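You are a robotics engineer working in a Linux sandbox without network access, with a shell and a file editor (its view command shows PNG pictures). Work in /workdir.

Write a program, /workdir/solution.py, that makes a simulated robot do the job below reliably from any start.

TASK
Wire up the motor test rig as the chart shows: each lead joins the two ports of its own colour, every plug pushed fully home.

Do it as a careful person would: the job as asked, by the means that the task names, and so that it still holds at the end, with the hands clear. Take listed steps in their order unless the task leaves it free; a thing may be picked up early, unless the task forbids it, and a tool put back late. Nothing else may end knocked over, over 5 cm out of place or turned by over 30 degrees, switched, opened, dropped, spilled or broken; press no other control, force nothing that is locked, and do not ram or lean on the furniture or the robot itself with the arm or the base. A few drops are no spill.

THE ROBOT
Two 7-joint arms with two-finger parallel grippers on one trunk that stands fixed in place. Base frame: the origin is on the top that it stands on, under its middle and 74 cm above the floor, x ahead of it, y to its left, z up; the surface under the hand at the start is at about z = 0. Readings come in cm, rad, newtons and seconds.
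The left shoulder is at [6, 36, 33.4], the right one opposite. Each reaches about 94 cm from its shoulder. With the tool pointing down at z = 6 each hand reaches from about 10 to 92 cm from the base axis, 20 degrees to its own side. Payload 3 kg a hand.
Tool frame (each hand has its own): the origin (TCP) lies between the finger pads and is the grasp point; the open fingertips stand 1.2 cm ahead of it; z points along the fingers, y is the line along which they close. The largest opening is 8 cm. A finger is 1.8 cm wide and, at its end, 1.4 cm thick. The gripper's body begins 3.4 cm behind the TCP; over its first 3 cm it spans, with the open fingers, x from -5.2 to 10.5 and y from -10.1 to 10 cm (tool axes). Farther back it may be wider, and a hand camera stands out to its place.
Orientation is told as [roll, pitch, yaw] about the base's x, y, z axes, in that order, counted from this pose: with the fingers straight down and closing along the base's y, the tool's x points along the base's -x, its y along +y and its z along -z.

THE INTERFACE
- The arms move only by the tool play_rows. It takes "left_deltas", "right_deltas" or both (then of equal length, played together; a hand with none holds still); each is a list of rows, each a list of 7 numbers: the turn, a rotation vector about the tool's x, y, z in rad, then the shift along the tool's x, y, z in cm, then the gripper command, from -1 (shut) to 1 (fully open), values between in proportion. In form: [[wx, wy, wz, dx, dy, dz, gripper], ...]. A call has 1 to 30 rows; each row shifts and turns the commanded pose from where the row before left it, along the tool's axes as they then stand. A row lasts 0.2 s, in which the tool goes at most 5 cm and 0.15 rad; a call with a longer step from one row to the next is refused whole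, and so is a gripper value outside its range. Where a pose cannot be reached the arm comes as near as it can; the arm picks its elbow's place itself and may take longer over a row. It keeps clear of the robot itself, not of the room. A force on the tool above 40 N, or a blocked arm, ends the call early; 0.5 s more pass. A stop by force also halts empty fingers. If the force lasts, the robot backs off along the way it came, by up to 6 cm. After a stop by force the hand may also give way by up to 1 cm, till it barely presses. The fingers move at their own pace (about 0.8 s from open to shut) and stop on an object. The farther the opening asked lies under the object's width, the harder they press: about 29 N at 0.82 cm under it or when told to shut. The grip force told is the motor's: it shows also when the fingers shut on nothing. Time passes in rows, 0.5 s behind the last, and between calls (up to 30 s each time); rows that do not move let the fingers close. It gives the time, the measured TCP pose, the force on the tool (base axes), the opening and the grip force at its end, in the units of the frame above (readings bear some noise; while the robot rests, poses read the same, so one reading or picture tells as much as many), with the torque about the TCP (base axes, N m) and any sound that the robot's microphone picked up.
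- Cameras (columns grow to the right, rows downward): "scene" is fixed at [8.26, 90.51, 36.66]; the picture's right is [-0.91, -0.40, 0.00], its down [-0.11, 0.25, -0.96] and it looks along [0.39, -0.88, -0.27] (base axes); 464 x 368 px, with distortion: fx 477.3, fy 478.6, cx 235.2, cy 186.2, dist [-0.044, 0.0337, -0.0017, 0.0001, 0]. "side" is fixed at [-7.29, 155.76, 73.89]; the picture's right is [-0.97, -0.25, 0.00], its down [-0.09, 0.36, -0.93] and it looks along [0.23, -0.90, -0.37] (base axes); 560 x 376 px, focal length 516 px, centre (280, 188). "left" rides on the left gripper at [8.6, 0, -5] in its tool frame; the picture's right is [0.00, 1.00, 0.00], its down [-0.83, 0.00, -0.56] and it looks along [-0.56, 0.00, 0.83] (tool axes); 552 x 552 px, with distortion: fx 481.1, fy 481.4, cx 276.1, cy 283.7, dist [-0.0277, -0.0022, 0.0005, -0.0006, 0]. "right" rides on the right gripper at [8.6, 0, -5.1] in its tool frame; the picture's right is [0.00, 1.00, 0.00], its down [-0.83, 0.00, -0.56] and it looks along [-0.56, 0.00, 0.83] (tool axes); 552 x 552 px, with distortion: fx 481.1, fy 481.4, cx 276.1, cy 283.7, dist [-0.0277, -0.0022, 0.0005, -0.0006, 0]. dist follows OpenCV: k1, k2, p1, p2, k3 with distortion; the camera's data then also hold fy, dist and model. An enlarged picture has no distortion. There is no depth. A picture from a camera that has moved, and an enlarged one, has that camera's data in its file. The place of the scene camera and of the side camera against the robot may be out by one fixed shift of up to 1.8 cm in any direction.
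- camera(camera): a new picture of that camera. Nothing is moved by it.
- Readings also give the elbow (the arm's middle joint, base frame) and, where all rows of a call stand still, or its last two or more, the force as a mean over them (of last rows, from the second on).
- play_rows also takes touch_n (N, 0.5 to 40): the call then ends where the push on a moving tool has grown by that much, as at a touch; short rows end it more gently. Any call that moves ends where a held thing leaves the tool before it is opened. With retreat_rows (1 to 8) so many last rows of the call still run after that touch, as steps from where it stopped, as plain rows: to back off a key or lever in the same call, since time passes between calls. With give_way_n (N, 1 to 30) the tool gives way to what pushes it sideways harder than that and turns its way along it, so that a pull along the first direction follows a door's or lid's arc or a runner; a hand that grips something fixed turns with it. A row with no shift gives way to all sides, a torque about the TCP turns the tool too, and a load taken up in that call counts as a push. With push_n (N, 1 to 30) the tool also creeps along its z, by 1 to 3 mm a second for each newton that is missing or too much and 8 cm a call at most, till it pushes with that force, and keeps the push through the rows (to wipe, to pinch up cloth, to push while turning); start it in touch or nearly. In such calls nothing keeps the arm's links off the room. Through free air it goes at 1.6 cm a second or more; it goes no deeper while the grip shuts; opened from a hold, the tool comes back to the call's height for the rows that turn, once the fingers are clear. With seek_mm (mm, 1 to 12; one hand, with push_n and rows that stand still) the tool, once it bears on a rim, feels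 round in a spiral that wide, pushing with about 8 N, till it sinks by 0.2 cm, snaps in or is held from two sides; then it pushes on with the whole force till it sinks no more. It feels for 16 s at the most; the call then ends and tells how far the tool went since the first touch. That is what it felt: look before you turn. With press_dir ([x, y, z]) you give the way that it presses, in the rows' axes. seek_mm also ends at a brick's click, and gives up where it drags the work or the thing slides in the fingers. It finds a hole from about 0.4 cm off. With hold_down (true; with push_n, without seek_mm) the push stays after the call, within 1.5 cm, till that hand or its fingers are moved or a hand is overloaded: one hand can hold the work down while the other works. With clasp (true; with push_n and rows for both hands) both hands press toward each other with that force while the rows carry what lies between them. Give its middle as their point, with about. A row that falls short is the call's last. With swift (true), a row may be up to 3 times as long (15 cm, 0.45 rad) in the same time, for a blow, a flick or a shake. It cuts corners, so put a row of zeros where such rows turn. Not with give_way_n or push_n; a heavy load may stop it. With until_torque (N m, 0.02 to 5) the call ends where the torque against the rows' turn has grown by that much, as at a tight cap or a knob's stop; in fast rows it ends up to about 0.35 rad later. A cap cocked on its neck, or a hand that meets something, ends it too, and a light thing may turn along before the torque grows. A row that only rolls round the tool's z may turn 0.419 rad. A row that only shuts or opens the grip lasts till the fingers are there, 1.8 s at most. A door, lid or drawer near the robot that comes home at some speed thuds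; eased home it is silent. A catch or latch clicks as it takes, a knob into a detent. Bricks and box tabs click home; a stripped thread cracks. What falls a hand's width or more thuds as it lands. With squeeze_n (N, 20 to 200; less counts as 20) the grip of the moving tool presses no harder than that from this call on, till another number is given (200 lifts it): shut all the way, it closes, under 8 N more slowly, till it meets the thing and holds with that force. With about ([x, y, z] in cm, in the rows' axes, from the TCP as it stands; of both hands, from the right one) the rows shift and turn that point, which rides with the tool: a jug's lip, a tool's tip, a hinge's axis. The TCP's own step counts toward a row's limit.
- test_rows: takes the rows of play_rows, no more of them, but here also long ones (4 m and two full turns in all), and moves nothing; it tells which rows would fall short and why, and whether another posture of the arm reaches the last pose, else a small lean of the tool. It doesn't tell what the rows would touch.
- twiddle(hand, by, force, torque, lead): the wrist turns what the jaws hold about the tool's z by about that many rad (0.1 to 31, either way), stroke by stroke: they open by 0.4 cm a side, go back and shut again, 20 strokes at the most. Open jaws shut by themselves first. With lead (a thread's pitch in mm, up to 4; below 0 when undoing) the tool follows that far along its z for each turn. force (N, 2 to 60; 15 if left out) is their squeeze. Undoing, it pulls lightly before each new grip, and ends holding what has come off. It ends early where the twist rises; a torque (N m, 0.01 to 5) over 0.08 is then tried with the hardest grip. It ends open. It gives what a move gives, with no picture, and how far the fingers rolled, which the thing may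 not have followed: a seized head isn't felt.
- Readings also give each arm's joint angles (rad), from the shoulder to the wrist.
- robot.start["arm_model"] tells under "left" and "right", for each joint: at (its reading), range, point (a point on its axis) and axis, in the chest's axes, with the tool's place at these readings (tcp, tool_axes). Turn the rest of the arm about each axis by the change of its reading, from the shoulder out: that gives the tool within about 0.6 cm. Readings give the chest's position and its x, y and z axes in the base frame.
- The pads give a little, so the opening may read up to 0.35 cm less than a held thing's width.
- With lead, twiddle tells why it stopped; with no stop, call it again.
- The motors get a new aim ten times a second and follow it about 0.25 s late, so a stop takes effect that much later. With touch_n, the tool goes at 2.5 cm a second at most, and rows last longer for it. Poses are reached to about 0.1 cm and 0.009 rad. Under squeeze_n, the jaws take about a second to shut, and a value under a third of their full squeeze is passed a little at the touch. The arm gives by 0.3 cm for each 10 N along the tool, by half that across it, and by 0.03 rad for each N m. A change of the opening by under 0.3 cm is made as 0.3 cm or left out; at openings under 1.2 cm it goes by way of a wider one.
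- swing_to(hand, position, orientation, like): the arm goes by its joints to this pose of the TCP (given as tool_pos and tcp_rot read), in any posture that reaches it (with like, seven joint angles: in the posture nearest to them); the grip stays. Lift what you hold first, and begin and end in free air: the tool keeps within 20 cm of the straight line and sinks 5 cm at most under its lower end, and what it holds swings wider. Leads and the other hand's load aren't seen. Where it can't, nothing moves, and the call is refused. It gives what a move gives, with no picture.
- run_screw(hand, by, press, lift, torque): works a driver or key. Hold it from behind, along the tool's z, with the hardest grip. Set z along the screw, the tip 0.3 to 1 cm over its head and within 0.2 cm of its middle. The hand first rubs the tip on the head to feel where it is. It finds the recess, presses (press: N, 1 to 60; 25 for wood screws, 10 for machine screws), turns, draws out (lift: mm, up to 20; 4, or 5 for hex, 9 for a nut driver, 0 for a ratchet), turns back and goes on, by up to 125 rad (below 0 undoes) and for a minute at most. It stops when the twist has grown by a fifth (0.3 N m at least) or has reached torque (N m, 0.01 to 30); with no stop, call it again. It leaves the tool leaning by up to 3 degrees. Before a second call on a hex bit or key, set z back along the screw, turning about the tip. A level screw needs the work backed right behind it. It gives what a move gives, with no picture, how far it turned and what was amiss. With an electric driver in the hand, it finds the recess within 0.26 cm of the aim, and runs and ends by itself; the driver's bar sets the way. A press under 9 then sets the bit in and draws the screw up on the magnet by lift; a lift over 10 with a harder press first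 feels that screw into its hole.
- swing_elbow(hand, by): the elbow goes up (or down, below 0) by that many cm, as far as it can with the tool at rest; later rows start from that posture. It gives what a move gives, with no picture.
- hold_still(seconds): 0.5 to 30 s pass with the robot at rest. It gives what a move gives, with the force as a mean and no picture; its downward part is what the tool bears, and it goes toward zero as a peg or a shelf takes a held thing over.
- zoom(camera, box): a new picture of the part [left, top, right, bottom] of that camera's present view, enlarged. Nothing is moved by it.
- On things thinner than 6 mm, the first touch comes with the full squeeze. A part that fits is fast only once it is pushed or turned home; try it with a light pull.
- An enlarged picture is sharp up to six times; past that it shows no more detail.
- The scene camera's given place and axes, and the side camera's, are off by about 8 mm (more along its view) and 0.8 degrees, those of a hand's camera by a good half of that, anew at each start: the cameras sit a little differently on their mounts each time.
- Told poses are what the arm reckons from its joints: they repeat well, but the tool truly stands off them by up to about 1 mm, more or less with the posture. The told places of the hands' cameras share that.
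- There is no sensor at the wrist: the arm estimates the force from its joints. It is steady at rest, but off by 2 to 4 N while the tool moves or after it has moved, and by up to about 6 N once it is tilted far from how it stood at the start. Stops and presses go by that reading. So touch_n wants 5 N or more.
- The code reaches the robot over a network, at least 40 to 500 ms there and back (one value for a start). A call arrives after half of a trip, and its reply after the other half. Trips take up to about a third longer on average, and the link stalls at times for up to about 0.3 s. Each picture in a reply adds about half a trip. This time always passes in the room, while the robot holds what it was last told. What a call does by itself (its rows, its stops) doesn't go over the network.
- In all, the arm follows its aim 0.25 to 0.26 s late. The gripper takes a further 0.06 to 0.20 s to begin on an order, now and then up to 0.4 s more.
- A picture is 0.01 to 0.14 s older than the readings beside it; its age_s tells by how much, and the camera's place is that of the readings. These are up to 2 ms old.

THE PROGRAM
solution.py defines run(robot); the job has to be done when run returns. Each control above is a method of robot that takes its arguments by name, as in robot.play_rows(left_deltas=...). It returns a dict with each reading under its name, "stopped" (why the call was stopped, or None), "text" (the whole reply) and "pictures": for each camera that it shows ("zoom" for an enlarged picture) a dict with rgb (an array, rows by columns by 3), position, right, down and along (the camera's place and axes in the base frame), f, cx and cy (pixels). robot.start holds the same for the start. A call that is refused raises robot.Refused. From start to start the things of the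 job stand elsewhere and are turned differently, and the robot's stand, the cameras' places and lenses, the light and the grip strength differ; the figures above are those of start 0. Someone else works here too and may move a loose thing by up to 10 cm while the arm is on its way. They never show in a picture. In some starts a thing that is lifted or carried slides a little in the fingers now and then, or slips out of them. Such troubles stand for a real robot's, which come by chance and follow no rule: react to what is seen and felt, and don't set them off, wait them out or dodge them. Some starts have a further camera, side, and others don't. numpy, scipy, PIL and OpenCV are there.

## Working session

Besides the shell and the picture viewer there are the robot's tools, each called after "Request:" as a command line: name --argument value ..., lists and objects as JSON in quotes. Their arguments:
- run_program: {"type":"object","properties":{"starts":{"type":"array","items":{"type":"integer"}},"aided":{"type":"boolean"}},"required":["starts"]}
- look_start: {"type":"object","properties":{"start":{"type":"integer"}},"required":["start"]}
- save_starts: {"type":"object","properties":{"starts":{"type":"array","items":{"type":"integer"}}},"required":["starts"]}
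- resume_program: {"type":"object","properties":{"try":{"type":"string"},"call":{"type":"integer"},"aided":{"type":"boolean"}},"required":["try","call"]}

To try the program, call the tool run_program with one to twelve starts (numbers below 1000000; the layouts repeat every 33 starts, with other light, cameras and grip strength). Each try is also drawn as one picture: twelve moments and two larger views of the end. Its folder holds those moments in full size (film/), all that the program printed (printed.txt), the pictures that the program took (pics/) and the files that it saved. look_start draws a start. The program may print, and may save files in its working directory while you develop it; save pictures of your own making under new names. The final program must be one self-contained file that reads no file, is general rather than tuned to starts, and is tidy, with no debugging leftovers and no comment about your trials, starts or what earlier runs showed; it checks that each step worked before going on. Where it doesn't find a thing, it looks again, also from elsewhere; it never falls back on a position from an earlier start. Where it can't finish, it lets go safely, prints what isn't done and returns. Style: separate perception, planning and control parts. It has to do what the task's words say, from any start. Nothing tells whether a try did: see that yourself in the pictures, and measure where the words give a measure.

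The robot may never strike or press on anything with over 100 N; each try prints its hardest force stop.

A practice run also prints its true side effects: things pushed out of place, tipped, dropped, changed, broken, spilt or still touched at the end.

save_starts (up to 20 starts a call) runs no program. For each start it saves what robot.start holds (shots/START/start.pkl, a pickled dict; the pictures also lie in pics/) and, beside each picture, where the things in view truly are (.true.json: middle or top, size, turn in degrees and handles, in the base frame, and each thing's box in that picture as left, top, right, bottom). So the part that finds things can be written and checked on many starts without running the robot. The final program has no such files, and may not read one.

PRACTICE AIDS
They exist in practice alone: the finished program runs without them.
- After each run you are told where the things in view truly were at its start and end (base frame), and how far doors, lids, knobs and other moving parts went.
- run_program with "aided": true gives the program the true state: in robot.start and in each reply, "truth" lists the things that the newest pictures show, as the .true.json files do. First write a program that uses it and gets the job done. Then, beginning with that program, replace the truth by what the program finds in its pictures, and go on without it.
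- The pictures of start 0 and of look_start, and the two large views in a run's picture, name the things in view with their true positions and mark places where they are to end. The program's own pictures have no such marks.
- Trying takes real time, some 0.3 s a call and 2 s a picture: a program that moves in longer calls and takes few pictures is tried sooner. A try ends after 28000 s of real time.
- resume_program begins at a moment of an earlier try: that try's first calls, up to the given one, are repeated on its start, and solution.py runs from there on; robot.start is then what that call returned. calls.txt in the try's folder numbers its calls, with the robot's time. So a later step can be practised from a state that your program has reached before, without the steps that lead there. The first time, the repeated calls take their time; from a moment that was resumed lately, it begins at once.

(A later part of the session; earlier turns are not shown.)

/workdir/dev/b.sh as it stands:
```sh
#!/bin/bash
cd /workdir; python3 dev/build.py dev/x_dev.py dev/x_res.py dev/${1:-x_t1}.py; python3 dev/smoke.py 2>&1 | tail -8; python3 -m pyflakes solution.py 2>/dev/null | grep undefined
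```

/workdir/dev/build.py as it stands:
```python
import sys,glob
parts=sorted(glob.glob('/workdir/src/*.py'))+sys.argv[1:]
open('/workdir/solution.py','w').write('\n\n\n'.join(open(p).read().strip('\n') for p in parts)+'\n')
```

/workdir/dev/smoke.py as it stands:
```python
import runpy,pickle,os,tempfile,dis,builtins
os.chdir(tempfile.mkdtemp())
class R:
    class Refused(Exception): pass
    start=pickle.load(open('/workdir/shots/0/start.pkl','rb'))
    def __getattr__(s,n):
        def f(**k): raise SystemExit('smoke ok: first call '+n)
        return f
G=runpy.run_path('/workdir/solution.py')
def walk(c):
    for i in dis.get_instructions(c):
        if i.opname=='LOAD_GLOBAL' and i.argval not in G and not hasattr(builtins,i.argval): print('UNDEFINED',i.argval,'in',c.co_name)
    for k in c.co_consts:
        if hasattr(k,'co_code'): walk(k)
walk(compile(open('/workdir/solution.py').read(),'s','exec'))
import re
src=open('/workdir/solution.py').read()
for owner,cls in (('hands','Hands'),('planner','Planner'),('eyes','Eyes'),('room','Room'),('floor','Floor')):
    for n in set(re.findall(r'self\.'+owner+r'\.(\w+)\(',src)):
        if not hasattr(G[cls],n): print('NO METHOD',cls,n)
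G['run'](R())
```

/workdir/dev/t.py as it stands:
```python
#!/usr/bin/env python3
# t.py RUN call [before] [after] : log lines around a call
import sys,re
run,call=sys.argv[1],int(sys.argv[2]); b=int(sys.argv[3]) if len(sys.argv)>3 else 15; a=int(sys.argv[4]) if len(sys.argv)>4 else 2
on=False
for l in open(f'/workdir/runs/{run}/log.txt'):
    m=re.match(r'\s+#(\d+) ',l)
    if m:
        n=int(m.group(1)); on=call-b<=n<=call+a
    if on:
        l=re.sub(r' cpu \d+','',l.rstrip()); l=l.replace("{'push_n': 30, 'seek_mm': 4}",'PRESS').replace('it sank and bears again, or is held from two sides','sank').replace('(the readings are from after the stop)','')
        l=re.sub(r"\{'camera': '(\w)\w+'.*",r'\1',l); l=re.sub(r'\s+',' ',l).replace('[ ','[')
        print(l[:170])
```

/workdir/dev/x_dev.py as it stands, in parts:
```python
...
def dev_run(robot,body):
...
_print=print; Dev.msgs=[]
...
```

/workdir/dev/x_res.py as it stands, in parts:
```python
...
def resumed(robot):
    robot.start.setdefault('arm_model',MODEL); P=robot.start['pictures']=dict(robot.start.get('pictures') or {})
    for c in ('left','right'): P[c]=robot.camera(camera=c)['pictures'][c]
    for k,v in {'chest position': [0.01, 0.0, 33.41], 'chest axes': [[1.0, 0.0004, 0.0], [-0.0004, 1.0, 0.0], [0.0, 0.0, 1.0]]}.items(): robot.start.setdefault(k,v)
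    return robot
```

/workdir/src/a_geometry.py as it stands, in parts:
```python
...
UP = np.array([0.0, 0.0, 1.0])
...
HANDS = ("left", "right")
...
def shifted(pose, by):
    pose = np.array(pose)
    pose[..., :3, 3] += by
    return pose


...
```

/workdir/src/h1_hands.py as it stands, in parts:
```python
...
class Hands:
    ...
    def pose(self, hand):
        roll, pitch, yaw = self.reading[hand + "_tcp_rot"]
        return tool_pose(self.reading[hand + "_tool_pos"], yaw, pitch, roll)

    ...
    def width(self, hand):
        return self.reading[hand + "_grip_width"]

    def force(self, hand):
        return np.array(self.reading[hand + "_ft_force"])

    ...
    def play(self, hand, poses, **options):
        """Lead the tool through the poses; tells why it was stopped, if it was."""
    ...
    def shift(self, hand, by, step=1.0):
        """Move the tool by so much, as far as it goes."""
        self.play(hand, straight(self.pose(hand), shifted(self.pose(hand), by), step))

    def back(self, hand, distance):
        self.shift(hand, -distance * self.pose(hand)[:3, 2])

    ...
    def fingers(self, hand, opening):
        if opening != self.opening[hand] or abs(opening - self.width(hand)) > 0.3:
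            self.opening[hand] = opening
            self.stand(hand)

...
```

Request:
run_program --starts '[81,82,83,84,85,86,87,88,89,90]' --aided true

```text
start 81: the program ran to its end; ended at 1968 s after 1211 calls; force stops 1, the hardest at 40 N; side effects: none; picture: runs/078_start81/film.png
truly, at the start (base frame, cm): red lead middle [43.7, 28.8, 0.3]; red plug middle [41.6, 21.1, 0.6], turned -177.0 degrees; red plug middle [46.0, 21.1, 0.6], turned -177.0 degrees; black lead middle [20.4, 23.1, 0.3]; black plug middle [19.9, 15.1, 0.6], turned -165.0 degrees; black plug middle [24.2, 16.1, 0.6], turned -166.0 degrees; blue lead middle [45.7, -24.6, 0.3]; blue plug middle [42.5, -17.3, 0.6], turned -170.0 degrees; blue plug middle [46.9, -16.7, 0.6], turned -171.0 degrees; yellow lead middle [38.4, -26.4, 0.3]; yellow plug middle [32.9, -20.7, 0.6], turned -150.0 degrees; yellow plug middle [36.8, -18.6, 0.6], turned -150.0 degrees; orange lead middle [23.3, -23.7, 0.3]; orange plug middle [19.4, -16.8, 0.6], turned -165.0 degrees; orange plug middle [23.7, -15.7, 0.6], turned -165.0 degrees; white lead middle [20.1, 31.4, 0.3]
truly, at the end (base frame, cm): red lead middle [34.6, 10.0, 6.1]; red plug middle [29.2, 13.1, 4.0], turned -67.0 degrees; red plug middle [36.2, 6.9, 3.7], turned -88.0 degrees; black lead middle [35.6, 10.6, 5.5]; black plug middle [39.8, 6.9, 3.7], turned -165.0 degrees; black plug middle [29.2, 15.5, 4.0], turned -1.0 degrees; blue lead middle [42.6, -1.3, 5.6]; blue plug middle [40.5, -5.6, 3.7], turned -46.0 degrees; blue plug middle [40.5, 0.3, 3.7], turned 110.0 degrees; yellow lead middle [40.3, -1.1, 7.7]; yellow plug middle [37.7, -5.6, 3.7], turned 30.0 degrees; yellow plug middle [37.7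, 0.3, 3.8], turned 164.0 degrees; orange lead middle [37.8, -1.4, 9.0]; orange plug middle [34.9, -5.6, 3.7], turned 0.0 degrees; orange plug middle [34.9, 0.3, 3.7], turned 180.0 degrees; white lead middle [30.3, 4.3, 6.9]
12 [] #410 white: NG / #659 white: plug did not snap in / #959 black: there is no way to lead / #996 black: there is no way to lead / #1089 black: plug does not look home

start 82: the program ran to its end; ended at 2363 s after 1386 calls; force stops 0; side effects: none; picture: runs/078_start82/film.png
truly, at the start (base frame, cm): red lead middle [50.6, 32.8, 0.3]; red plug middle [45.6, 26.7, 0.6], turned 159.0 degrees; red plug middle [49.6, 24.9, 0.6], turned 159.0 degrees; black lead middle [29.9, 31.4, 0.3]; black plug middle [32.3, 23.8, 0.6], turned -145.0 degrees; black plug middle [35.9, 26.2, 0.6], turned -145.0 degrees; blue lead middle [40.5, -22.9, 0.3]; blue plug middle [44.4, -15.9, 0.6], turned 169.0 degrees; yellow lead middle [31.6, -25.1, 0.3]; yellow plug middle [30.7, -17.2, 0.6], turned 172.0 degrees; yellow plug middle [35.1, -17.9, 0.6], turned 172.0 degrees; orange lead middle [17.4, -17.0, 0.3]; white lead middle [20.7, 31.0, 0.3]; white plug middle [15.7, 25.0, 0.6], turned -153.0 degrees; white plug middle [19.8, 23.2, 0.6], turned 173.0 degrees; wiring chart middle [57.1, -5.0, 13.3], turned -90.0 degrees
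truly, at the end (base frame, cm): red lead middle [33.6, 12.0, 5.7]; red plug middle [29.2, 13.1, 4.0], turned -121.0 degrees; red plug middle [36.2, 6.9, 3.7], turned 167.0 degrees; black lead middle [36.0, 12.2, 5.9]; black plug middle [39.8, 6.9, 3.7], turned -90.0 degrees; black plug middle [29.2, 15.5, 4.0], turned -31.0 degrees; blue lead middle [43.6, -3.0, 7.7]; blue plug middle [40.5, 0.3, 3.7], turned 179.0 degrees; blue plug middle [40.5, -5.6, 3.7], turned -59.0 degrees; yellow lead middle [40.9, -1.0, 7.8]; yellow plug middle [37.7, -5.6, 3.7], turned -89.0 degrees; yellow plug middle [37.7, 0.3, 3.7], turned 135.0 degrees; orange lead middle [37.2, -4.0, 9.3]; orange plug middle [34.9, 0.3, 3.7], turned 179.0 degrees; orange plug middle [34.9, -5.6, 3.7], turned 91.0 degrees; white lead middle [30.4, 0.5, 8.8]
12 [] #82 blue: NG / #469 white: NG / #894 black: plug does not look home / #969 yellow: a plug stands 0.11 cm high / #989 yellow: plug does not look home / #989 black: a plug stands 0.24 cm high / #1011 black: plug does not look home / #1063 black: a plug is out of its port again / #1120 black: plug does not look home / #1143 red: a plug is out of its port again / #1206 red: no loose plug was found

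start 83: the program ran to its end; ended at 1675 s after 917 calls; force stops 0; side effects: none; picture: runs/078_start83/film.png
truly, at the start (base frame, cm): red lead middle [43.0, 32.7, 0.3]; red plug middle [39.8, 25.4, 0.6], turned 175.0 degrees; red plug middle [44.2, 24.8, 0.6], turned 174.0 degrees; black lead middle [31.4, 30.5, 0.3]; black plug middle [31.2, 22.5, 0.6], turned -164.0 degrees; black plug middle [35.4, 23.6, 0.6], turned -163.0 degrees; blue lead middle [44.8, -28.9, 0.3]; blue plug middle [40.3, -22.3, 0.6], turned -159.0 degrees; blue plug middle [44.5, -20.9, 0.6], turned -160.0 degrees; yellow lead middle [35.2, -26.2, 0.3]; yellow plug middle [31.7, -19.1, 0.6], turned -168.0 degrees; orange lead middle [19.4, -19.0, 0.3]; orange plug middle [22.1, -11.5, 0.6], turned 146.0 degrees; orange plug middle [25.7, -14.1, 0.6], turned 146.0 degrees; white lead middle [24.9, 32.6, 0.3]; white plug middle [23.1, 25.0, 0.6], turned -126.0 degrees
truly, at the end (base frame, cm): red lead middle [34.2, 11.2, 6.0]; red plug middle [29.2, 13.1, 4.1], turned -86.0 degrees; red plug middle [36.2, 6.9, 3.7], turned 151.0 degrees; black lead middle [34.8, 11.3, 6.2]; black plug middle [39.8, 6.9, 3.8], turned 89.0 degrees; black plug middle [29.2, 15.5, 4.0], turned 0.0 degrees; blue lead middle [43.5, -2.5, 9.9]; blue plug middle [40.5, -5.6, 3.7], turned -89.0 degrees; blue plug middle [40.5, 0.3, 3.7], turned 135.0 degrees; yellow lead middle [40.6, -1.9, 9.2]; yellow plug middle [37.7, -5.6, 3.7], turned -1.0 degrees; yellow plug middle [37.7, 0.3, 3.7], turned 149.0 degrees; orange lead middle [35.9, 0.2, 5.6]; orange plug middle [34.9, -5.6, 3.7], turned 1.0 degrees; orange plug middle [34.9, 0.3, 3.7], turned 90.0 degrees; white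 lead middle [30.8, 0.5, 8.6]
12 []

start 84: the program ran to its end; ended at 4374 s after 2821 calls; force stops 6, the hardest at 48 N; side effects: none; picture: runs/078_start84/film.png
truly, at the start (base frame, cm): red lead middle [40.5, 31.5, 0.3]; red plug middle [40.5, 23.5, 0.6], turned -162.0 degrees; red plug middle [44.7, 24.7, 0.6], turned -162.0 degrees; black lead middle [31.5, 30.3, 0.3]; black plug middle [31.8, 22.3, 0.6], turned -160.0 degrees; black plug middle [36.0, 23.7, 0.6], turned -159.0 degrees; blue lead middle [42.5, -22.5, 0.3]; blue plug middle [40.7, -14.7, 0.6], turned 179.0 degrees; yellow lead middle [34.3, -27.9, 0.3]; yellow plug middle [31.0, -20.7, 0.6], turned -170.0 degrees; yellow plug middle [35.4, -20.0, 0.6], turned -170.0 degrees; orange lead middle [19.5, -26.5, 0.3]; orange plug middle [17.1, -18.9, 0.6], turned -177.0 degrees; orange plug middle [21.5, -18.8, 0.6], turned -177.0 degrees; white lead middle [23.2, 20.1, 0.3]; white plug middle [18.5, 14.0, 0.6], turned -149.0 degrees
truly, at the end (base frame, cm): red lead middle [32.3, 11.2, 7.4]; red plug middle [29.2, 13.1, 4.0], turned 163.0 degrees; red plug middle [36.2, 6.9, 3.7], turned 168.0 degrees; black lead middle [33.7, 10.7, 5.2]; black plug middle [39.8, 6.9, 3.7], turned 76.0 degrees; black plug middle [29.2, 15.5, 4.0], turned 11.0 degrees; blue lead middle [41.9, -3.2, 7.4]; blue plug middle [40.5, 0.3, 3.7], turned 47.0 degrees; blue plug middle [40.5, -5.6, 3.7], turned 46.0 degrees; yellow lead middle [38.4, -0.8, 6.7]; yellow plug middle [37.7, -5.6, 3.7], turned -94.0 degrees; yellow plug middle [37.7, 0.3, 3.7], turned 161.0 degrees; orange lead middle [37.5, -1.1, 7.2]; orange plug middle [34.9, 0.3, 3.7], turned 31.0 degrees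; orange plug middle [34.9, -5.6, 3.7], turned 136.0 degrees; white lead middle [29.6, 1.1, 6.7]
12 [] #102 blue: plug sits badly in fingers / #226 blue: NG / #515 orange: left arm was stopped (stopped (left hand): force on  / #554 orange: a plug is out of its port again / #554 orange: a plug stands 0.30 cm high / #603 orange: NG / #652 orange: NG / #1053 red: plug does not look home / #1076 red: a plug is out of its port again / #1089 red: grasp missed / #1161 red: NG / #1180 white: a plug is out of its port again / #1198 white: grasp missed / #1243 white: something is in fingers' way / #1423 red: grasp missed / #1572 black: plug sits badly in fingers / #1632 white: a plug stands 0.28 cm high

start 85: the program ran to its end; ended at 2633 s after 1622 calls; force stops 2, the hardest at 40 N; side effects: none; picture: runs/078_start85/film.png
truly, at the start (base frame, cm): red lead middle [42.0, 35.2, 0.3]; red plug middle [40.8, 27.4, 0.6], turned -170.0 degrees; red plug middle [45.2, 28.0, 0.6], turned -170.0 degrees; black lead middle [33.3, 35.2, 0.4]; black plug middle [30.6, 27.7, 0.6], turned 163.0 degrees; black plug middle [34.6, 27.4, 0.6], turned 175.0 degrees; blue lead middle [40.9, -23.9, 0.3]; blue plug middle [39.9, -16.0, 0.6], turned 174.0 degrees; blue plug middle [44.2, -16.6, 0.6], turned 173.0 degrees; yellow lead middle [28.0, -26.1, 0.3]; yellow plug middle [30.7, -18.6, 0.6], turned 146.0 degrees; yellow plug middle [34.3, -21.1, 0.6], turned 146.0 degrees; orange lead middle [20.7, -23.2, 0.3]; orange plug middle [19.0, -15.4, 0.6], turned 179.0 degrees; orange plug middle [23.4, -15.7, 0.6], turned 179.0 degrees; white lead middle [27.6, 34.2, 0.3]
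truly, at the end (base frame, cm): red lead middle [34.2, 8.4, 7.5]; red plug middle [29.2, 13.1, 4.0], turned -89.0 degrees; red plug middle [36.2, 6.9, 3.7], turned 129.0 degrees; black lead middle [36.0, 12.3, 5.5]; black plug middle [29.2, 15.5, 4.0], turned -83.0 degrees; black plug middle [39.8, 6.9, 3.7], turned 105.0 degrees; blue lead middle [43.6, -1.1, 8.4]; blue plug middle [40.5, -5.6, 3.7], turned -61.0 degrees; blue plug middle [40.5, 0.3, 3.8], turned 133.0 degrees; yellow lead middle [39.1, -1.4, 5.9]; yellow plug middle [37.7, -5.6, 3.7], turned -4.0 degrees; yellow plug middle [37.7, 0.3, 3.7], turned 168.0 degrees; orange lead middle [33.3, -1.2, 8.2]; orange plug middle [34.9, -5.6, 3.7], turned -89.0 degrees; orange plug middle [34.9, 0.3, 3.7], turned 135.0 degrees; white lead middle [28.5, 5.1, 8.0]
12 [] #176 yellow: left hand did not get there (stopped in row 11 (left / #331 orange: left hand did not get there (stopped in row 5 (left  / #734 white: plug did not snap in / #789 white: plug is not where it was seen / #841 white: grasp missed / #992 white: a plug is out of its port again / #1236 black: plug does not look home / #1323 black: a plug is out of its port again / #1323 white: a plug stands 0.13 cm high / #1358 white: something is in fingers' way / #1444 white: NG / #1478 black: a plug stands 0.16 cm high

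start 86: the program ran to its end; ended at 3530 s after 2130 calls; force stops 2, the hardest at 40 N; side effects: none; picture: runs/078_start86/film.png
truly, at the start (base frame, cm): red lead middle [36.6, 33.6, 0.3]; red plug middle [35.7, 25.7, 0.6], turned -168.0 degrees; red plug middle [40.1, 26.4, 0.6], turned -168.0 degrees; black lead middle [29.5, 32.1, 0.3]; black plug middle [27.0, 24.5, 0.6], turned 179.0 degrees; black plug middle [31.4, 24.3, 0.6], turned 180.0 degrees; blue lead middle [39.1, -28.6, 0.3]; blue plug middle [35.6, -21.4, 0.6], turned -168.0 degrees; blue plug middle [40.0, -20.6, 0.6], turned -169.0 degrees; yellow lead middle [26.9, -27.9, 0.3]; yellow plug middle [27.4, -20.0, 0.6], turned 162.0 degrees; yellow plug middle [31.5, -21.4, 0.6], turned 162.0 degrees; orange lead middle [8.9, -18.3, 0.3]; orange plug middle [9.4, -10.4, 0.6], turned 162.0 degrees; orange plug middle [13.5, -11.8, 0.6], turned 162.0 degrees; white lead middle [19.3, 32.7, 0.3]
truly, at the end (base frame, cm): red lead middle [28.2, 9.8, 6.5]; red plug middle [31.2, 6.9, 3.7], turned 52.0 degrees; red plug middle [24.2, 13.1, 4.0], turned -106.0 degrees; black lead middle [30.1, 12.4, 6.1]; black plug middle [34.8, 6.9, 3.7], turned 48.0 degrees; black plug middle [24.2, 15.5, 4.0], turned -8.0 degrees; blue lead middle [38.5, -3.1, 8.9]; blue plug middle [35.5, 0.3, 3.8], turned 180.0 degrees; blue plug middle [35.5, -5.6, 3.7], turned 136.0 degrees; yellow lead middle [35.8, -1.0, 8.5]; yellow plug middle [32.7, -5.6, 3.7], turned -90.0 degrees; yellow plug middle [32.7, 0.3, 3.8], turned 135.0 degrees; orange lead middle [32.8, -4.1, 8.4]; orange plug middle [29.9, 0.3, 3.7], turned 179.0 degrees; orange plug middle [29.9, -5.6, 3.7], turned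 91.0 degrees; white lead middle [24.4, 5.0, 4.9]
12 [] #279 yellow: plug does not look home / #559 white: NG / #747 white: a plug is out of its port again / #747 white: a plug stands 0.26 cm high / #854 white: no loose plug was found / #881 white: grasp missed / #1001 red: NG / #1046 red: NG / #1078 red: grasp missed / #1147 red: NG / #1169 red: a plug is out of its port again / #1225 black: plug does not look home / #1310 black: plug does not look home / #1396 white: NG / #1424 white: a plug is out of its port again / #1439 white: plug is not where it was seen / #1493 white: grasp missed / #1567 white: NG / #1678 red: NG / #1870 red: a plug stand

start 87: the program ran to its end; ended at 2171 s after 1484 calls; force stops 3, the hardest at 40 N; side effects: none; picture: runs/078_start87/film.png
truly, at the start (base frame, cm): red lead middle [43.6, 27.7, 0.3]; red plug middle [40.1, 20.6, 0.6], turned 172.0 degrees; red plug middle [44.4, 19.8, 0.6], turned 172.0 degrees; black lead middle [20.4, 21.0, 0.3]; black plug middle [19.6, 13.1, 0.6], turned -168.0 degrees; black plug middle [24.0, 13.9, 0.6], turned -167.0 degrees; blue lead middle [45.0, -26.9, 0.3]; blue plug middle [41.2, -19.9, 0.6], turned -165.0 degrees; blue plug middle [45.5, -19.0, 0.6], turned -166.0 degrees; yellow lead middle [33.7, -29.4, 0.3]; yellow plug middle [31.1, -21.9, 0.6], turned -176.0 degrees; yellow plug middle [35.5, -21.7, 0.6], turned -176.0 degrees; orange lead middle [20.9, -19.7, 0.3]; orange plug middle [22.7, -12.0, 0.6], turned 152.0 degrees; orange plug middle [26.6, -14.2, 0.6], turned 152.0 degrees; white lead middle [10.6, 16.8, 0.3]
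truly, at the end (base frame, cm): red lead middle [34.0, 12.7, 6.0]; red plug middle [29.2, 13.1, 4.0], turned 119.0 degrees; red plug middle [36.2, 6.9, 3.7], turned 91.0 degrees; black lead middle [34.8, 11.6, 8.9]; black plug middle [29.2, 15.5, 4.0], turned -176.0 degrees; black plug middle [39.8, 6.9, 3.7], turned -179.0 degrees; blue lead middle [43.2, -3.2, 9.5]; blue plug middle [40.5, 0.3, 3.7], turned -179.0 degrees; blue plug middle [40.5, -5.6, 3.7], turned 134.0 degrees; yellow lead middle [40.8, -2.4, 9.7]; yellow plug middle [37.7, -5.6, 3.7], turned -91.0 degrees; yellow plug middle [37.7, 0.3, 3.7], turned 136.0 degrees; orange lead middle [38.0, -3.3, 8.6]; orange plug middle [34.9, 0.3, 3.7], turned -151.0 degrees; orange plug middle [34.9, -5.6, 3.7], turned 136.0 degrees; white lead middle [29.2, 1.6, 8.5]
12 [] #730 black: grasp missed / #775 white: a plug is out of its port again / #858 white: there is no way to port / #1024 white: plug is not where it was seen / #1083 black: NG / #1165 black: plug does not look home / #1297 white: grasp missed

start 88: the program ran to its end; ended at 1853 s after 984 calls; force stops 0; side effects: none; picture: runs/078_start88/film.png
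truly, at the start (base frame, cm): red lead middle [42.9, 30.6, 0.3]; red plug middle [42.3, 22.7, 0.6], turned -166.0 degrees; red plug middle [46.6, 23.6, 0.6], turned -166.0 degrees; black lead middle [33.0, 30.2, 0.3]; black plug middle [31.2, 22.4, 0.6], turned -175.0 degrees; black plug middle [35.6, 22.7, 0.6], turned -174.0 degrees; blue lead middle [42.3, -28.4, 0.3]; blue plug middle [39.4, -20.9, 0.6], turned -173.0 degrees; blue plug middle [43.8, -20.5, 0.6], turned -174.0 degrees; yellow lead middle [32.1, -27.9, 0.3]; yellow plug middle [30.0, -20.3, 0.6], turned -178.0 degrees; yellow plug middle [34.4, -20.3, 0.6], turned -178.0 degrees; orange lead middle [19.1, -25.5, 0.3]; orange plug middle [17.8, -17.6, 0.6], turned 175.0 degrees; orange plug middle [22.2, -18.1, 0.6], turned 175.0 degrees; white lead middle [26.3, 33.3, 0.3]
truly, at the end (base frame, cm): red lead middle [30.2, 10.3, 8.4]; red plug middle [29.2, 13.1, 4.0], turned -44.0 degrees; red plug middle [36.2, 6.9, 3.7], turned 179.0 degrees; black lead middle [33.8, 9.4, 5.5]; black plug middle [39.8, 6.9, 3.7], turned -122.0 degrees; black plug middle [29.2, 15.5, 4.0], turned 0.0 degrees; blue lead middle [43.9, -2.5, 7.9]; blue plug middle [40.5, -5.6, 3.7], turned -47.0 degrees; blue plug middle [40.5, 0.3, 3.7], turned 122.0 degrees; yellow lead middle [40.6, -2.4, 9.2]; yellow plug middle [37.7, -5.6, 3.7], turned -1.0 degrees; yellow plug middle [37.7, 0.3, 3.7], turned 149.0 degrees; orange lead middle [37.9, -2.5, 8.4]; orange plug middle [34.9, 0.3, 3.7], turned -134.0 degrees; orange plug middle [34.9, -5.6, 3.7], turned 150.0 degrees; white lead middle [31.0, 0.4, 8.4]
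12 [] #693 black: plug does not look home / #809 red: a plug is out of its port again / #851 red: NG

start 89: the program ran to its end; ended at 1514 s after 926 calls; force stops 0; side effects: none; picture: runs/078_start89/film.png
truly, at the start (base frame, cm): red lead middle [42.0, 32.1, 0.3]; red plug middle [39.7, 24.5, 0.6], turned -178.0 degrees; red plug middle [44.1, 24.4, 0.6], turned -178.0 degrees; black lead middle [34.3, 32.7, 0.3]; black plug middle [31.9, 25.1, 0.6], turned 180.0 degrees; black plug middle [36.3, 25.0, 0.6], turned -180.0 degrees; blue lead middle [46.7, -21.1, 0.3]; blue plug middle [41.9, -14.8, 0.6], turned -151.0 degrees; blue plug middle [45.9, -13.1, 0.6], turned -151.0 degrees; yellow lead middle [34.5, -27.0, 0.3]; yellow plug middle [30.3, -20.2, 0.6], turned -162.0 degrees; yellow plug middle [34.5, -19.0, 0.6], turned -162.0 degrees; orange lead middle [24.3, -23.1, 0.3]; orange plug middle [20.8, -15.9, 0.6], turned -168.0 degrees; orange plug middle [25.1, -15.1, 0.6], turned -168.0 degrees; white lead middle [13.7, 18.2, 0.3]
truly, at the end (base frame, cm): red lead middle [32.8, 8.6, 10.8]; red plug middle [29.2, 13.1, 4.1], turned -87.0 degrees; red plug middle [36.2, 6.9, 3.7], turned 46.0 degrees; black lead middle [33.4, 9.5, 9.2]; black plug middle [39.8, 6.9, 3.7], turned -164.0 degrees; black plug middle [29.2, 15.5, 4.0], turned 0.0 degrees; blue lead middle [43.6, -2.6, 9.5]; blue plug middle [40.5, -5.6, 3.7], turned -59.0 degrees; blue plug middle [40.5, 0.3, 3.7], turned 121.0 degrees; yellow lead middle [40.6, -1.8, 9.7]; yellow plug middle [37.7, -5.6, 3.7], turned -77.0 degrees; yellow plug middle [37.7, 0.3, 3.7], turned 138.0 degrees; orange lead middle [35.9, -0.5, 6.5]; orange plug middle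 [34.9, -5.6, 3.7], turned 3.0 degrees; orange plug middle [34.9, 0.3, 3.7], turned -179.0 degrees; white lead middle [30.9, 0.3, 8.1]
12 [] #121 blue: right hand did not get there (stopped in row 7 (right  / #783 black: plug does not look home

start 90: the program ran to its end; ended at 1462 s after 943 calls; force stops 0; side effects: none; picture: runs/078_start90/film.png
truly, at the start (base frame, cm): red lead middle [47.4, 33.0, 0.3]; red plug middle [42.1, 27.2, 0.6], turned 66.0 degrees; red plug middle [46.1, 25.2, 0.6], turned 155.0 degrees; black lead middle [41.1, 28.3, 0.3]; black plug middle [35.7, 22.4, 0.6], turned 155.0 degrees; black plug middle [39.6, 20.4, 0.6], turned 156.0 degrees; blue lead middle [44.7, -24.3, 0.3]; blue plug middle [44.3, -16.3, 0.6], turned -160.0 degrees; yellow lead middle [30.4, -25.0, 0.3]; yellow plug middle [30.1, -17.0, 0.6], turned 168.0 degrees; yellow plug middle [34.4, -18.0, 0.6], turned 168.0 degrees; orange lead middle [11.3, -18.2, 0.3]; orange plug middle [11.6, -10.2, 0.6], turned 164.0 degrees; orange plug middle [15.8, -11.6, 0.6], turned 164.0 degrees; white lead middle [20.8, 30.9, 0.3]; white plug middle [17.6, 23.8, 0.6], turned -137.0 degrees
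truly, at the end (base frame, cm): red lead middle [34.9, 10.1, 8.9]; red plug middle [29.2, 13.1, 4.0], turned -88.0 degrees; red plug middle [36.2, 6.9, 3.8], turned 44.0 degrees; black lead middle [34.7, 11.1, 8.7]; black plug middle [29.2, 15.5, 4.0], turned 14.0 degrees; black plug middle [39.8, 6.9, 3.8], turned -88.0 degrees; blue lead middle [43.9, -2.6, 9.1]; blue plug middle [40.5, -5.6, 3.7], turned -32.0 degrees; blue plug middle [40.5, 0.3, 3.7], turned 149.0 degrees; yellow lead middle [40.2, -0.6, 8.5]; yellow plug middle [37.7, -5.6, 3.7], turned -89.0 degrees; yellow plug middle [37.7, 0.3, 3.8], turned 135.0 degrees; orange lead middle [37.9, -2.0, 7.5]; orange plug middle [34.9, 0.3, 3.7], turned -151.0 degrees; orange plug middle [34.9, -5.6, 3.7], turned -179.0 degrees; white lead middle [29.8, 1.0, 7.0]
12 [] #727 black: NG / #869 black: plug does not look home
```

```bash
cd /workdir; cat dev/pops.py; python3 dev/pops.py '078*' | cut -c1-190; echo; python3 dev/pops.py '077*' | cut -c1-190
```

```text
import re,glob,sys
for d in sorted(p for g in sys.argv[1:] for p in glob.glob('/workdir/runs/'+g)):
    step=''; k=0
    for l in open(d+'/log.txt'):
        if l.startswith('>'): step=re.sub(r' cpu.*','',l[2:].strip()); k=0
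        elif l.lstrip().startswith('#'): k+=1
        if 'heard' in l and 'pop' in l: print(d.split('/')[-1],re.search(r'#\d+',l)[0],step,'+%d'%k,re.search(r' w [\d.]+',l)[0])
078_start82 #1095 grasp_standing black>11 +9  w 1.01
078_start82 #1097 lay_down right black>11 . +1  w 1.01
078_start82 #1182 grasp_standing red>7 +9  w 1.08
078_start82 #1185 lay_down right red>7 . +2  w 1.08
078_start84 #201 grasp_standing blue>0 +6  w 1.06
078_start84 #515 leave_plug left orange>5 +13  w 6.04
078_start84 #1050 leave_plug right red>7 +12  w 5.47
078_start84 #1150 pinch_up red>7 . . +8  w 0.3
078_start84 #1649 leave_plug right white>8 +10  w 1.67
078_start84 #1829 grasp_standing white>9 +6  w 1.14
078_start84 #2296 grasp_standing red>10 +8  w 1.14
078_start84 #2371 grasp_standing red>10 +8  w 1.1
078_start84 #2494 grasp_standing orange>5 +9  w 1.06
078_start84 #2503 set_down right +2  w 1.67
078_start85 #962 leave_plug right white>8 +11  w 5.52
078_start85 #1402 grasp_standing white>9 +8  w 1.1
078_start86 #713 leave_plug right white>8 +12  w 5.54
078_start86 #786 grasp_standing white>9 +6  w 1.08
078_start86 #1145 set_down right +13  w 5.45
078_start86 #1557 set_down left +4  w 1.03
078_start86 #2052 grasp_standing red>10 . +6  w 1.03
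078_start87 #792 grasp_standing white>9 +7  w 1.04
078_start87 #794 lay_down right white>9 . +1  w 1.0
078_start88 #754 plug_in right black>6 +1  w 1.09
078_start88 #827 grasp_standing red>7 +8  w 1.09

077_start75 #1332 plug_in right blue>3 +3  w 1.13
077_start75 #1349 leave_plug right blue>3 +11  w 1.68
077_start77 #1115 plug_in right black>6 +1  w 1.03
077_start80 #666 hand_over left red>7 +12  w 2.99
077_start80 #738 leave_plug right red>7 +11  w 1.68
077_start80 #825 grasp_standing red>10 +9  w 1.03
077_start80 #1221 grasp_standing red>7 . +7  w 1.1
```

```bash
cd /workdir && for a in "84 515 17" "84 1050 17" "84 1649 16" "85 962 18" "86 713 18"; do set -- $a; echo "== $a"; python3 dev/t.py 078_start$1 $2 $3 0 | cut -c1-130; done
```

```text
== 84 515 17
 #498 zoom l
 fit 38 hold orange tip [0.01 0.04 3.7 ] tilt [1. 0.] abs 0 moved [0.01 0.04 0.03] [0.02 0. ] roll 0 fit 0.79
 #499 zoom l
 disc [-0.06 0.01 0. ]
 #500 t865 play l [34.88 0.2 6.7 ] [0 -1 60] w 1.06 F [-1. -2. -0.]
 #501 t874 play l [34.69 -0.04 5.51] [0 -1 61] w 1.06 F [2. 1. -0.] {'push_n': 10, 'seek_mm': 4} sank
> twist_home left
 #502 t876 play l [34.79 0.06 4.95] [0 -2 61] w 1.06 F [2. -3. 11.] {'push_n': 24, 'give_way_n': 2} heard: snap
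> leave_plug left orange>5
 #503 t877 play l [34.79 0.04 4.95] [0 -2 61] w 1.06 F [3. -0. 7.]
 #504 t879 play l [34.79 0.05 4.96] [0 -2 61] w 1.67 F [-0. 0. -0.]
 #505 t880 play l [34.6 0.13 4.78] [0 -2 61] w 1.67 F [0. -2. 2.]
 #506 t881 play l [34.71 0.08 4.84] [0 -2 61] w 1.06 F [4. -2. 1.]
 #507 t883 play l [34.76 0.06 4.8 ] [0 -2 61] w 1.06 F [-0. 1. 21.] {'push_n': 20, 'give_way_n': 2}
 #508 t884 play l [34.75 0.07 4.81] [0 -2 61] w 1.06 F [4. -7. 6.]
 #509 t886 play l [34.75 0.07 4.82] [0 -2 61] w 1.67 F [0. -3. 1.]
 #510 t887 play l [34.55 0.29 6.59] [0 -2 61] w 1.67 F [-1. -0. -1.]
 #511 zoom l
 port 5 [0.01 0.72 0.22] [np.float64(0.0)]
 #512 t889 play l [34.59 0.29 8.46] [0 -2 61] w 1.63 F [1. 0. -9.]
 #513 t891 play l [34.6 0.19 11.62] [0 -2 61] w 1.67 F [-0. -2. -0.]
 #514 t892 play l [34.58 0.19 11.65] [0 -2 61] w 6.0 F [2. -1. 2.]
 #515 t894 swin l [36.92 3.97 15.22] [4 5 33] w 6.04 F [-3. -3. -3.] the force on the tool passed its limit at 48 N heard: pop
TROUBLE orange lead: the left arm was stopped (stopped (left hand): the force on the tool passed its limit at 48 N ; the commanded
 SNAP recover
== 84 1050 17
 #1033 zoom r
 fit 75 hold red tip [0.29 0.04 3.75] tilt [5. 0.] abs 0 moved [0.01 0.03 -0.02] [0.01 0. ] roll 0 fit 0.79
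 #1034 zoom r
 disc [-0.03 -0.01 0. ]
 #1035 t1732 play r [36.23 6.89 6.83] [0 -5 45] w 1.1 F [0. 2. 2.]
 #1036 t1742 play r [35.94 6.77 5.62] [-1 -5 45] w 1.1 F [2. 1. 1.] {'push_n': 10, 'seek_mm': 4} sank
> twist_home right
 #1037 t1744 play r [36.13 6.92 5.19] [-1 -5 45] w 1.06 F [2. -0. 22.] {'push_n': 24, 'give_way_n': 2}
 #1038 t1748 play r [36.08 6.98 5.04] [-1 -5 45] w 1.06 F [0. 1. 26.] {'push_n': 25} heard: snap
> leave_plug right red>7
 #1039 t1749 play r [36.09 6.93 5.06] [-1 -5 45] w 1.06 F [3. 5. 13.]
 #1040 t1751 play r [36.09 6.95 5.08] [-1 -5 45] w 1.63 F [1. 3. 2.]
 #1041 t1752 play r [36.08 6.94 5.05] [-1 -5 45] w 1.63 F [2. 3. 11.]
 #1042 t1753 play r [36.18 6.82 5.07] [-1 -5 45] w 1.06 F [4. 2. 10.]
 #1043 t1755 play r [36.17 6.83 5.06] [-1 -5 45] w 1.06 F [2. 2. 20.] {'push_n': 20, 'give_way_n': 2}
 #1044 t1756 play r [36.14 6.84 5.08] [-1 -5 45] w 1.06 F [3. 5. 10.]
 #1045 t1758 play r [36.14 6.87 5.1 ] [-1 -5 45] w 1.63 F [1. 3. 0.]
 #1046 t1760 play r [35.79 6.55 6.66] [-1 -5 45] w 1.67 F [1. 3. -2.]
 #1047 zoom r
 port 7 [0.2 0.62 0.16] [np.float64(0.2)]
 #1048 t1761 play r [35.84 6.52 8.48] [-1 -4 45] w 1.63 F [1. 3. -7.]
 #1049 t1764 play r [35.86 6.7 8.36] [-1 -5 45] w 5.4 F [1. 3. -2.]
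 #1050 t1767 play r [37.36 8.17 18.04] [-1 -4 45] w 5.47 F [-0. 0. -0.] heard: pop
== 84 1649 16
 #1633 t2633 play r [37.01 -37.01 44.03] [0 0 90] w 2.74 F [1. 1. 0.]
 #1634 t2635 swin r [45.06 -16.07 29.27] [0 0 52] w 2.74 F [-0. 0. 0.]
 #1635 t2638 swin r [32.85 3.61 10.03] [0 0 15] w 2.74 F [0. 1. 2.]
 #1636 t2639 play r [32.89 3.6 7.66] [0 0 15] w 1.75 F [-0. 4. 3.]
 #1637 t2642 play r [32.9 3.53 5.19] [0 0 15] w 1.75 F [1. 2. 1.] {'touch_n': 12}
 #1638 t2643 play r [32.9 3.53 5.2 ] [0 0 15] w 1.1 F [1. 2. 1.]
 #1639 t2645 play r [32.95 3.67 4.74] [-1 -1 15] w 1.06 F [2. 1. 20.] {'push_n': 24, 'give_way_n': 2}
> leave_plug right white>8
 #1640 t2646 play r [32.94 3.66 4.76] [-1 -1 15] w 1.06 F [2. 4. 11.]
 #1641 t2648 play r [32.94 3.66 4.76] [-1 -1 15] w 1.67 F [0. 2. 1.]
 #1642 t2649 play r [32.83 3.39 4.39] [-1 0 15] w 1.67 F [0. 3. 4.]
 #1643 t2650 play r [32.78 3.55 4.45] [-1 0 15] w 1.06 F [-1. 4. 4.]
 #1644 t2653 play r [32.77 3.56 4.42] [-1 0 15] w 1.06 F [-0. 2. 19.] {'push_n': 20, 'give_way_n': 2}
 #1645 t2654 play r [32.78 3.56 4.43] [-1 0 15] w 1.06 F [1. 3. 10.]
 #1646 t2656 play r [32.78 3.56 4.45] [-1 0 15] w 1.67 F [1. 1. 1.]
 #1647 t2657 play r [32.66 3.34 6.03] [-1 0 15] w 1.67 F [1. 2. -1.]
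 #1648 zoom r
 port 8 [-0.01 0.83 0.31] []
 #1649 t2659 play r [32.62 3.35 8.84] [-1 0 15] w 1.67 F [-0. 2. 0.] heard: pop
== 85 962 18
 #944 t1552 swin r [32.23 3.18 10.01] [1 -5 27] w 1.06 F [1. -1. 0.]
 #945 t1553 play r [32.51 3.47 8.45] [0 -5 27] w 1.06 F [1. 0. 1.]
 #946 zoom r
 disc [0.04 0.02 0. ]
> tap_for_slot right .
 #948 t1558 play r [33.19 3.49 5.97] [1 -5 27] w 1.06 F [0. 1. 2.] {'touch_n': 7} the force on the tool changed by as much as was 
 #948 tap want [0.02 0.64] got [0.06 0.63 -0.02] tw 0 F [0. 1. 2.]
 #950 t1562 play r [32.61 3.47 5.65] [0 -5 27] w 1.06 F [1. 1. 1.] {'touch_n': 7} the force on the tool changed by as much as was 
 #950 tap want [0.02 0.04] got [0.03 0.1 0.32] tw 0 F [1. 1. 1.]
> rock_home right
 #951 t1564 play r [32.65 3.51 4.95] [0 -5 28] w 1.06 F [2. -0. 21.] {'push_n': 24, 'give_way_n': 2} heard: snap
> leave_plug right white>8
 #952 t1565 play r [32.66 3.51 4.97] [0 -5 28] w 1.06 F [2. 1. 12.]
 #953 t1568 play r [32.65 3.51 4.98] [0 -5 28] w 1.66 F [0. 0. 2.]
 #954 t1568 play r [32.51 3.26 4.57] [0 -4 28] w 1.66 F [1. 0. 1.]
 #955 t1570 play r [32.5 3.35 4.65] [0 -4 28] w 1.06 F [-1. 3. 1.]
 #956 t1572 play r [32.49 3.37 4.61] [1 -5 28] w 1.06 F [-0. -1. 19.] {'push_n': 20, 'give_way_n': 2}
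 #957 t1573 play r [32.49 3.36 4.62] [1 -5 28] w 1.06 F [1. 3. 9.]
 #958 t1574 play r [32.49 3.37 4.63] [1 -5 28] w 1.66 F [0. 0. 2.]
 #959 t1576 play r [32.18 3.05 6.33] [0 -5 28] w 1.66 F [1. 0. -1.]
 #960 zoom r
 port 8 [0.01 0.8 0.29] []
 #961 t1578 play r [32.24 3.13 8.62] [0 -5 28] w 1.66 F [0. -0. -2.]
 #962 t1579 play r [32.17 3.06 8.71] [0 -5 28] w 5.52 F [-0. 0. 0.] heard: pop
== 86 713 18
 #696 t1242 play r [27.83 3.13 5.94] [0 -9 95] w 1.1 F [1. -1. 1.] {'touch_n': 7} the force on the tool changed by as much as was 
 #696 tap want [-0.11 -0.13] got [-0.11 -0.12 0.01] tw 0 F [1. -1. 1.]
 #698 t1246 play r [27.8 3.22 5.91] [0 -9 95] w 1.1 F [1. 0. 3.] {'touch_n': 7} the force on the tool changed by as much as was as
 #698 tap want [0.01 -0.17] got [0.01 -0.16 0.04] tw 0 F [1. 0. 3.]
 #700 t1251 play r [27.87 3.39 5.73] [0 -9 95] w 1.1 F [2. -1. 3.] {'touch_n': 7} the force on the tool changed by as much as was 
 #700 tap want [0.09 -0.09] got [0.15 -0.07 0.22] tw 0 F [2. -1. 3.]
> rock_home right
 #701 t1253 play r [27.89 3.51 4.78] [0 -9 95] w 1.1 F [0. -1. 22.] {'push_n': 24, 'give_way_n': 2} heard: snap
> leave_plug right white>8
 #702 t1254 play r [27.88 3.51 4.79] [0 -9 95] w 1.1 F [2. 3. 10.]
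 #703 t1256 play r [27.84 3.49 4.77] [0 -9 95] w 1.7 F [-1. -2. 0.]
 #704 t1257 play r [27.8 3.32 4.52] [0 -9 95] w 1.73 F [1. -1. 1.]
 #705 t1259 play r [27.89 3.33 4.56] [0 -9 95] w 1.13 F [4. -0. 2.]
 #706 t1261 play r [27.9 3.33 4.53] [0 -9 95] w 1.13 F [1. -2. 20.] {'push_n': 20, 'give_way_n': 2}
 #707 t1262 play r [27.9 3.33 4.54] [0 -9 95] w 1.13 F [4. 1. 9.]
 #708 t1265 play r [27.83 3.36 4.54] [0 -9 95] w 1.73 F [-0. -1. 0.]
 #709 t1266 play r [27.8 2.79 6.34] [0 -9 95] w 1.75 F [2. -2. -1.]
 #710 zoom r
 port 8 [0. 0.7 0.22] []
 #711 t1268 play r [27.84 2.82 8.62] [0 -9 95] w 1.75 F [1. -1. -1.]
 #712 t1270 play r [27.77 2.81 8.65] [0 -9 95] w 5.5 F [-0. -1. -2.]
 #713 t1273 play r [28.21 -1.56 17.09] [0 -9 95] w 5.54 F [2. -0. 0.] heard: pop
```

```bash
cd /workdir && grep -n -A9 "> leave_plug" runs/078_start83/log.txt | head -48 | cut -c1-130; sed -n 1,12p dev/x_e12.py; head -5 runs/078_start83/calls.txt | cut -c1-200
```

```text
113:> leave_plug right blue>0 cpu 14
114-   #90 t173 play r [40.41 -5.55  5.45] [ -1  -3 136] w 1.02 F [ 3. -0. 12.]   
115-   #91 t175 play r [40.41 -5.54  5.46] [ -1  -3 136] w 1.7 F [0. 0. 1.]   
116-   #92 t176 play r [40.4  -5.55  5.45] [ -1  -3 136] w 1.67 F [4. 2. 8.]   
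117-   #93 t178 play r [40.35 -5.56  5.43] [ -1  -3 136] w 1.02 F [3. 0. 8.]   
118-   #94 t180 play r [40.39 -5.54  5.41] [ -1  -3 136] w 1.02 F [ 2.  0. 18.] {'push_n': 20, 'give_way_n': 2}  
119-   #95 t181 play r [40.39 -5.56  5.41] [ -1  -3 136] w 1.02 F [4. 3. 9.]   
120-   #96 t183 play r [40.39 -5.52  5.46] [ -1  -3 136] w 1.7 F [2. 0. 2.]   
121-   #97 t184 play r [40.21 -5.82  7.14] [ -1  -3 136] w 1.73 F [ 2.  0. -1.]   
122-   #98 zoom {'camera': 'right', 'box': [125, 249, 380, 504]}
--
182:> leave_plug left blue>3 cpu 18
183-   #142 t272 play l [40.67  0.06  4.85] [  1  -4 -45] w 1.05 F [ 5. -4. 10.]   
184-   #143 t274 play l [40.67  0.03  4.87] [  1  -4 -45] w 1.73 F [ 1. -1. -2.]   
185-   #144 t274 play l [40.69  0.03  4.81] [  1  -4 -45] w 1.73 F [ 6. -8.  7.]   
186-   #145 t276 play l [40.69  0.06  4.73] [  1  -4 -45] w 1.05 F [ 8. -6.  8.]   
187-   #146 t278 play l [40.71  0.05  4.71] [  1  -4 -45] w 1.05 F [ 1.  0. 20.] {'push_n': 20, 'give_way_n': 2}  
188-   #147 t279 play l [40.71  0.05  4.71] [  1  -4 -45] w 1.05 F [ 3. -3. 11.]   
189-   #148 t281 play l [40.7   0.03  4.72] [  1  -4 -45] w 1.73 F [ 1. -2.  1.]   
190-   #149 t283 play l [40.44  0.28  6.37] [  1  -4 -45] w 1.73 F [ 1. -0. -0.]   
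191-   #150 zoom {'camera': 'left', 'box': [150, 284, 418, 552]}
--
260:> leave_plug right yellow>1 cpu 23
261-   #201 t390 play r [37.59 -5.54  5.46] [   2   -1 -135] w 1.02 F [6. 2. 9.]   
262-   #202 t392 play r [37.54 -5.56  5.46] [   2   -1 -135] w 1.73 F [2. 1. 0.]   
263-   #203 t393 play r [37.54 -5.62  5.36] [   2   -2 -135] w 1.73 F [5. 3. 8.]   
264-   #204 t394 play r [37.51 -5.67  5.32] [   2   -1 -135] w 1.02 F [1. 1. 6.]   
265-   #205 t397 play r [37.5  -5.64  5.31] [   2   -1 -135] w 1.02 F [ 1. -0. 18.] {'push_n': 20, 'give_way_n': 2}  
266-   #206 t398 play r [37.52 -5.64  5.31] [   2   -1 -135] w 1.02 F [-2.  2. 11.]   
267-   #207 t399 play r [37.52 -5.61  5.38] [   2   -1 -135] w 1.7 F [-2.  3.  2.]   
268-   #208 t401 play r [37.33 -5.72  7.11] [   2   -2 -135] w 1.73 F [ 3.  0. -1.]   
269-   #209 zoom {'camera': 'right', 'box': [146, 244, 404, 502]}
--
331:> leave_plug left yellow>4 cpu 27
332-   #255 t482 play l [37.69  0.31  5.06] [  0  -5 -30] w 1.05 F [ 2. -2. 12.]   
333-   #256 t483 play l [37.69  0.32  5.08] [  0  -5 -30] w 1.73 F [1. 0. 1.]   
334-   #257 t484 play l [37.7   0.33  5.08] [  0  -5 -30] w 1.73 F [ 2. -3. 10.]   
335-   #258 t486 play l [37.64  0.37  5.08] [  0  -5 -30] w 1.05 F [ 2. -1.  8.]   
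336-   #259 t488 play l [37.66  0.33  5.06] [  1  -4 -30] w 1.05 F [ 2. -0. 19.] {'push_n': 20, 'give_way_n': 2}  
337-   #260 t489 play l [37.67  0.33  5.07] [  1  -4 -30] w 1.05 F [ 1. -4.  9.]   
338-   #261 t491 play l [37.67  0.33  5.08] [  1  -4 -30] w 1.73 F [ 0. -1.  0.]   
339-   #262 t492 play l [37.38  0.64  6.8 ] [  1  -4 -30] w 1.73 F [ 1. -0. -1.]   
340-   #263 zoom {'camera': 'left', 'box': [148, 290, 402, 544]}
--
406:> leave_plug right orange>2 cpu 32
407-   #311 t594 play r [34.93 -5.61  5.77] [  -1   -4 -134] w 0.99 F [2. 5. 9.]   
408-   #312 t596 play r [34.93 -5.61  5.78] [  -1   -4 -134] w 1.7 F [0. 1. 0.]   
409-   #313 t597 play r [34.92 -5.63  5.77] [   0   -4 -134] w 1.7 F [4. 4. 7.]   
PORT=11
def run(robot):
    def body(J):
        H=J.hands; h=min(HANDS,key=lambda h:H.pose(h)[2,3]); T=H.pose(h); sh=PlugShape('black')
        for k in HANDS: H.opening[k]=round(H.width(k),1)
        H.opening[h]=0; yaw=H.reading[h+'_tcp_rot'][2]; z=PORT_PLACES[PORT][2]-1.38
        def go(G,step=.6): H.play(h,straight(H.pose(h),G,step))
        def shoulder(xy,forces):
            H.relax(h); H.fingers(h,1.7); H.back(h,2); go(tool_pose((*xy,z+5.3+1.1),yaw)); H.fingers(h,.7); s=False
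            for f in forces:
                s=H.press(h,f) or s
                if s: break
1 1.3 s play_rows
2 2.7 s play_rows
3 5.4 s swing_to
4 7.5 s swing_to
5 9.6 s swing_to
```

```bash
cd /workdir && cat > dev/x_e13.py <<'E'
def run(robot):
    def body(J):
        H=J.hands; h=min(HANDS,key=lambda h:H.pose(h)[2,3])
        for k in HANDS: H.opening[k]=round(H.width(k),1)
        H.opening[h]=0
        _print(H.reading['text'][:900])
        def show(tag): _print(tag,H.pose(h)[:3,3],H.force(h).round(1),H.width(h),(H.reading['stopped'] or '')[:200])
        show('start')
        H.play(h,shifted(H.pose(h),-0.3*UP)[None],touch_n=0.5); show('touch')
        _print(H.reading['text'][:500])
        H.fingers(h,1.7); show('open')
        H.shift(h,0.05*UP); show('up.05')
        H.back(h,2.2); show('back')
    dev_run(resumed(robot),body)
E
bash dev/b.sh x_e13 >/dev/null
```

```text
(no output)
```

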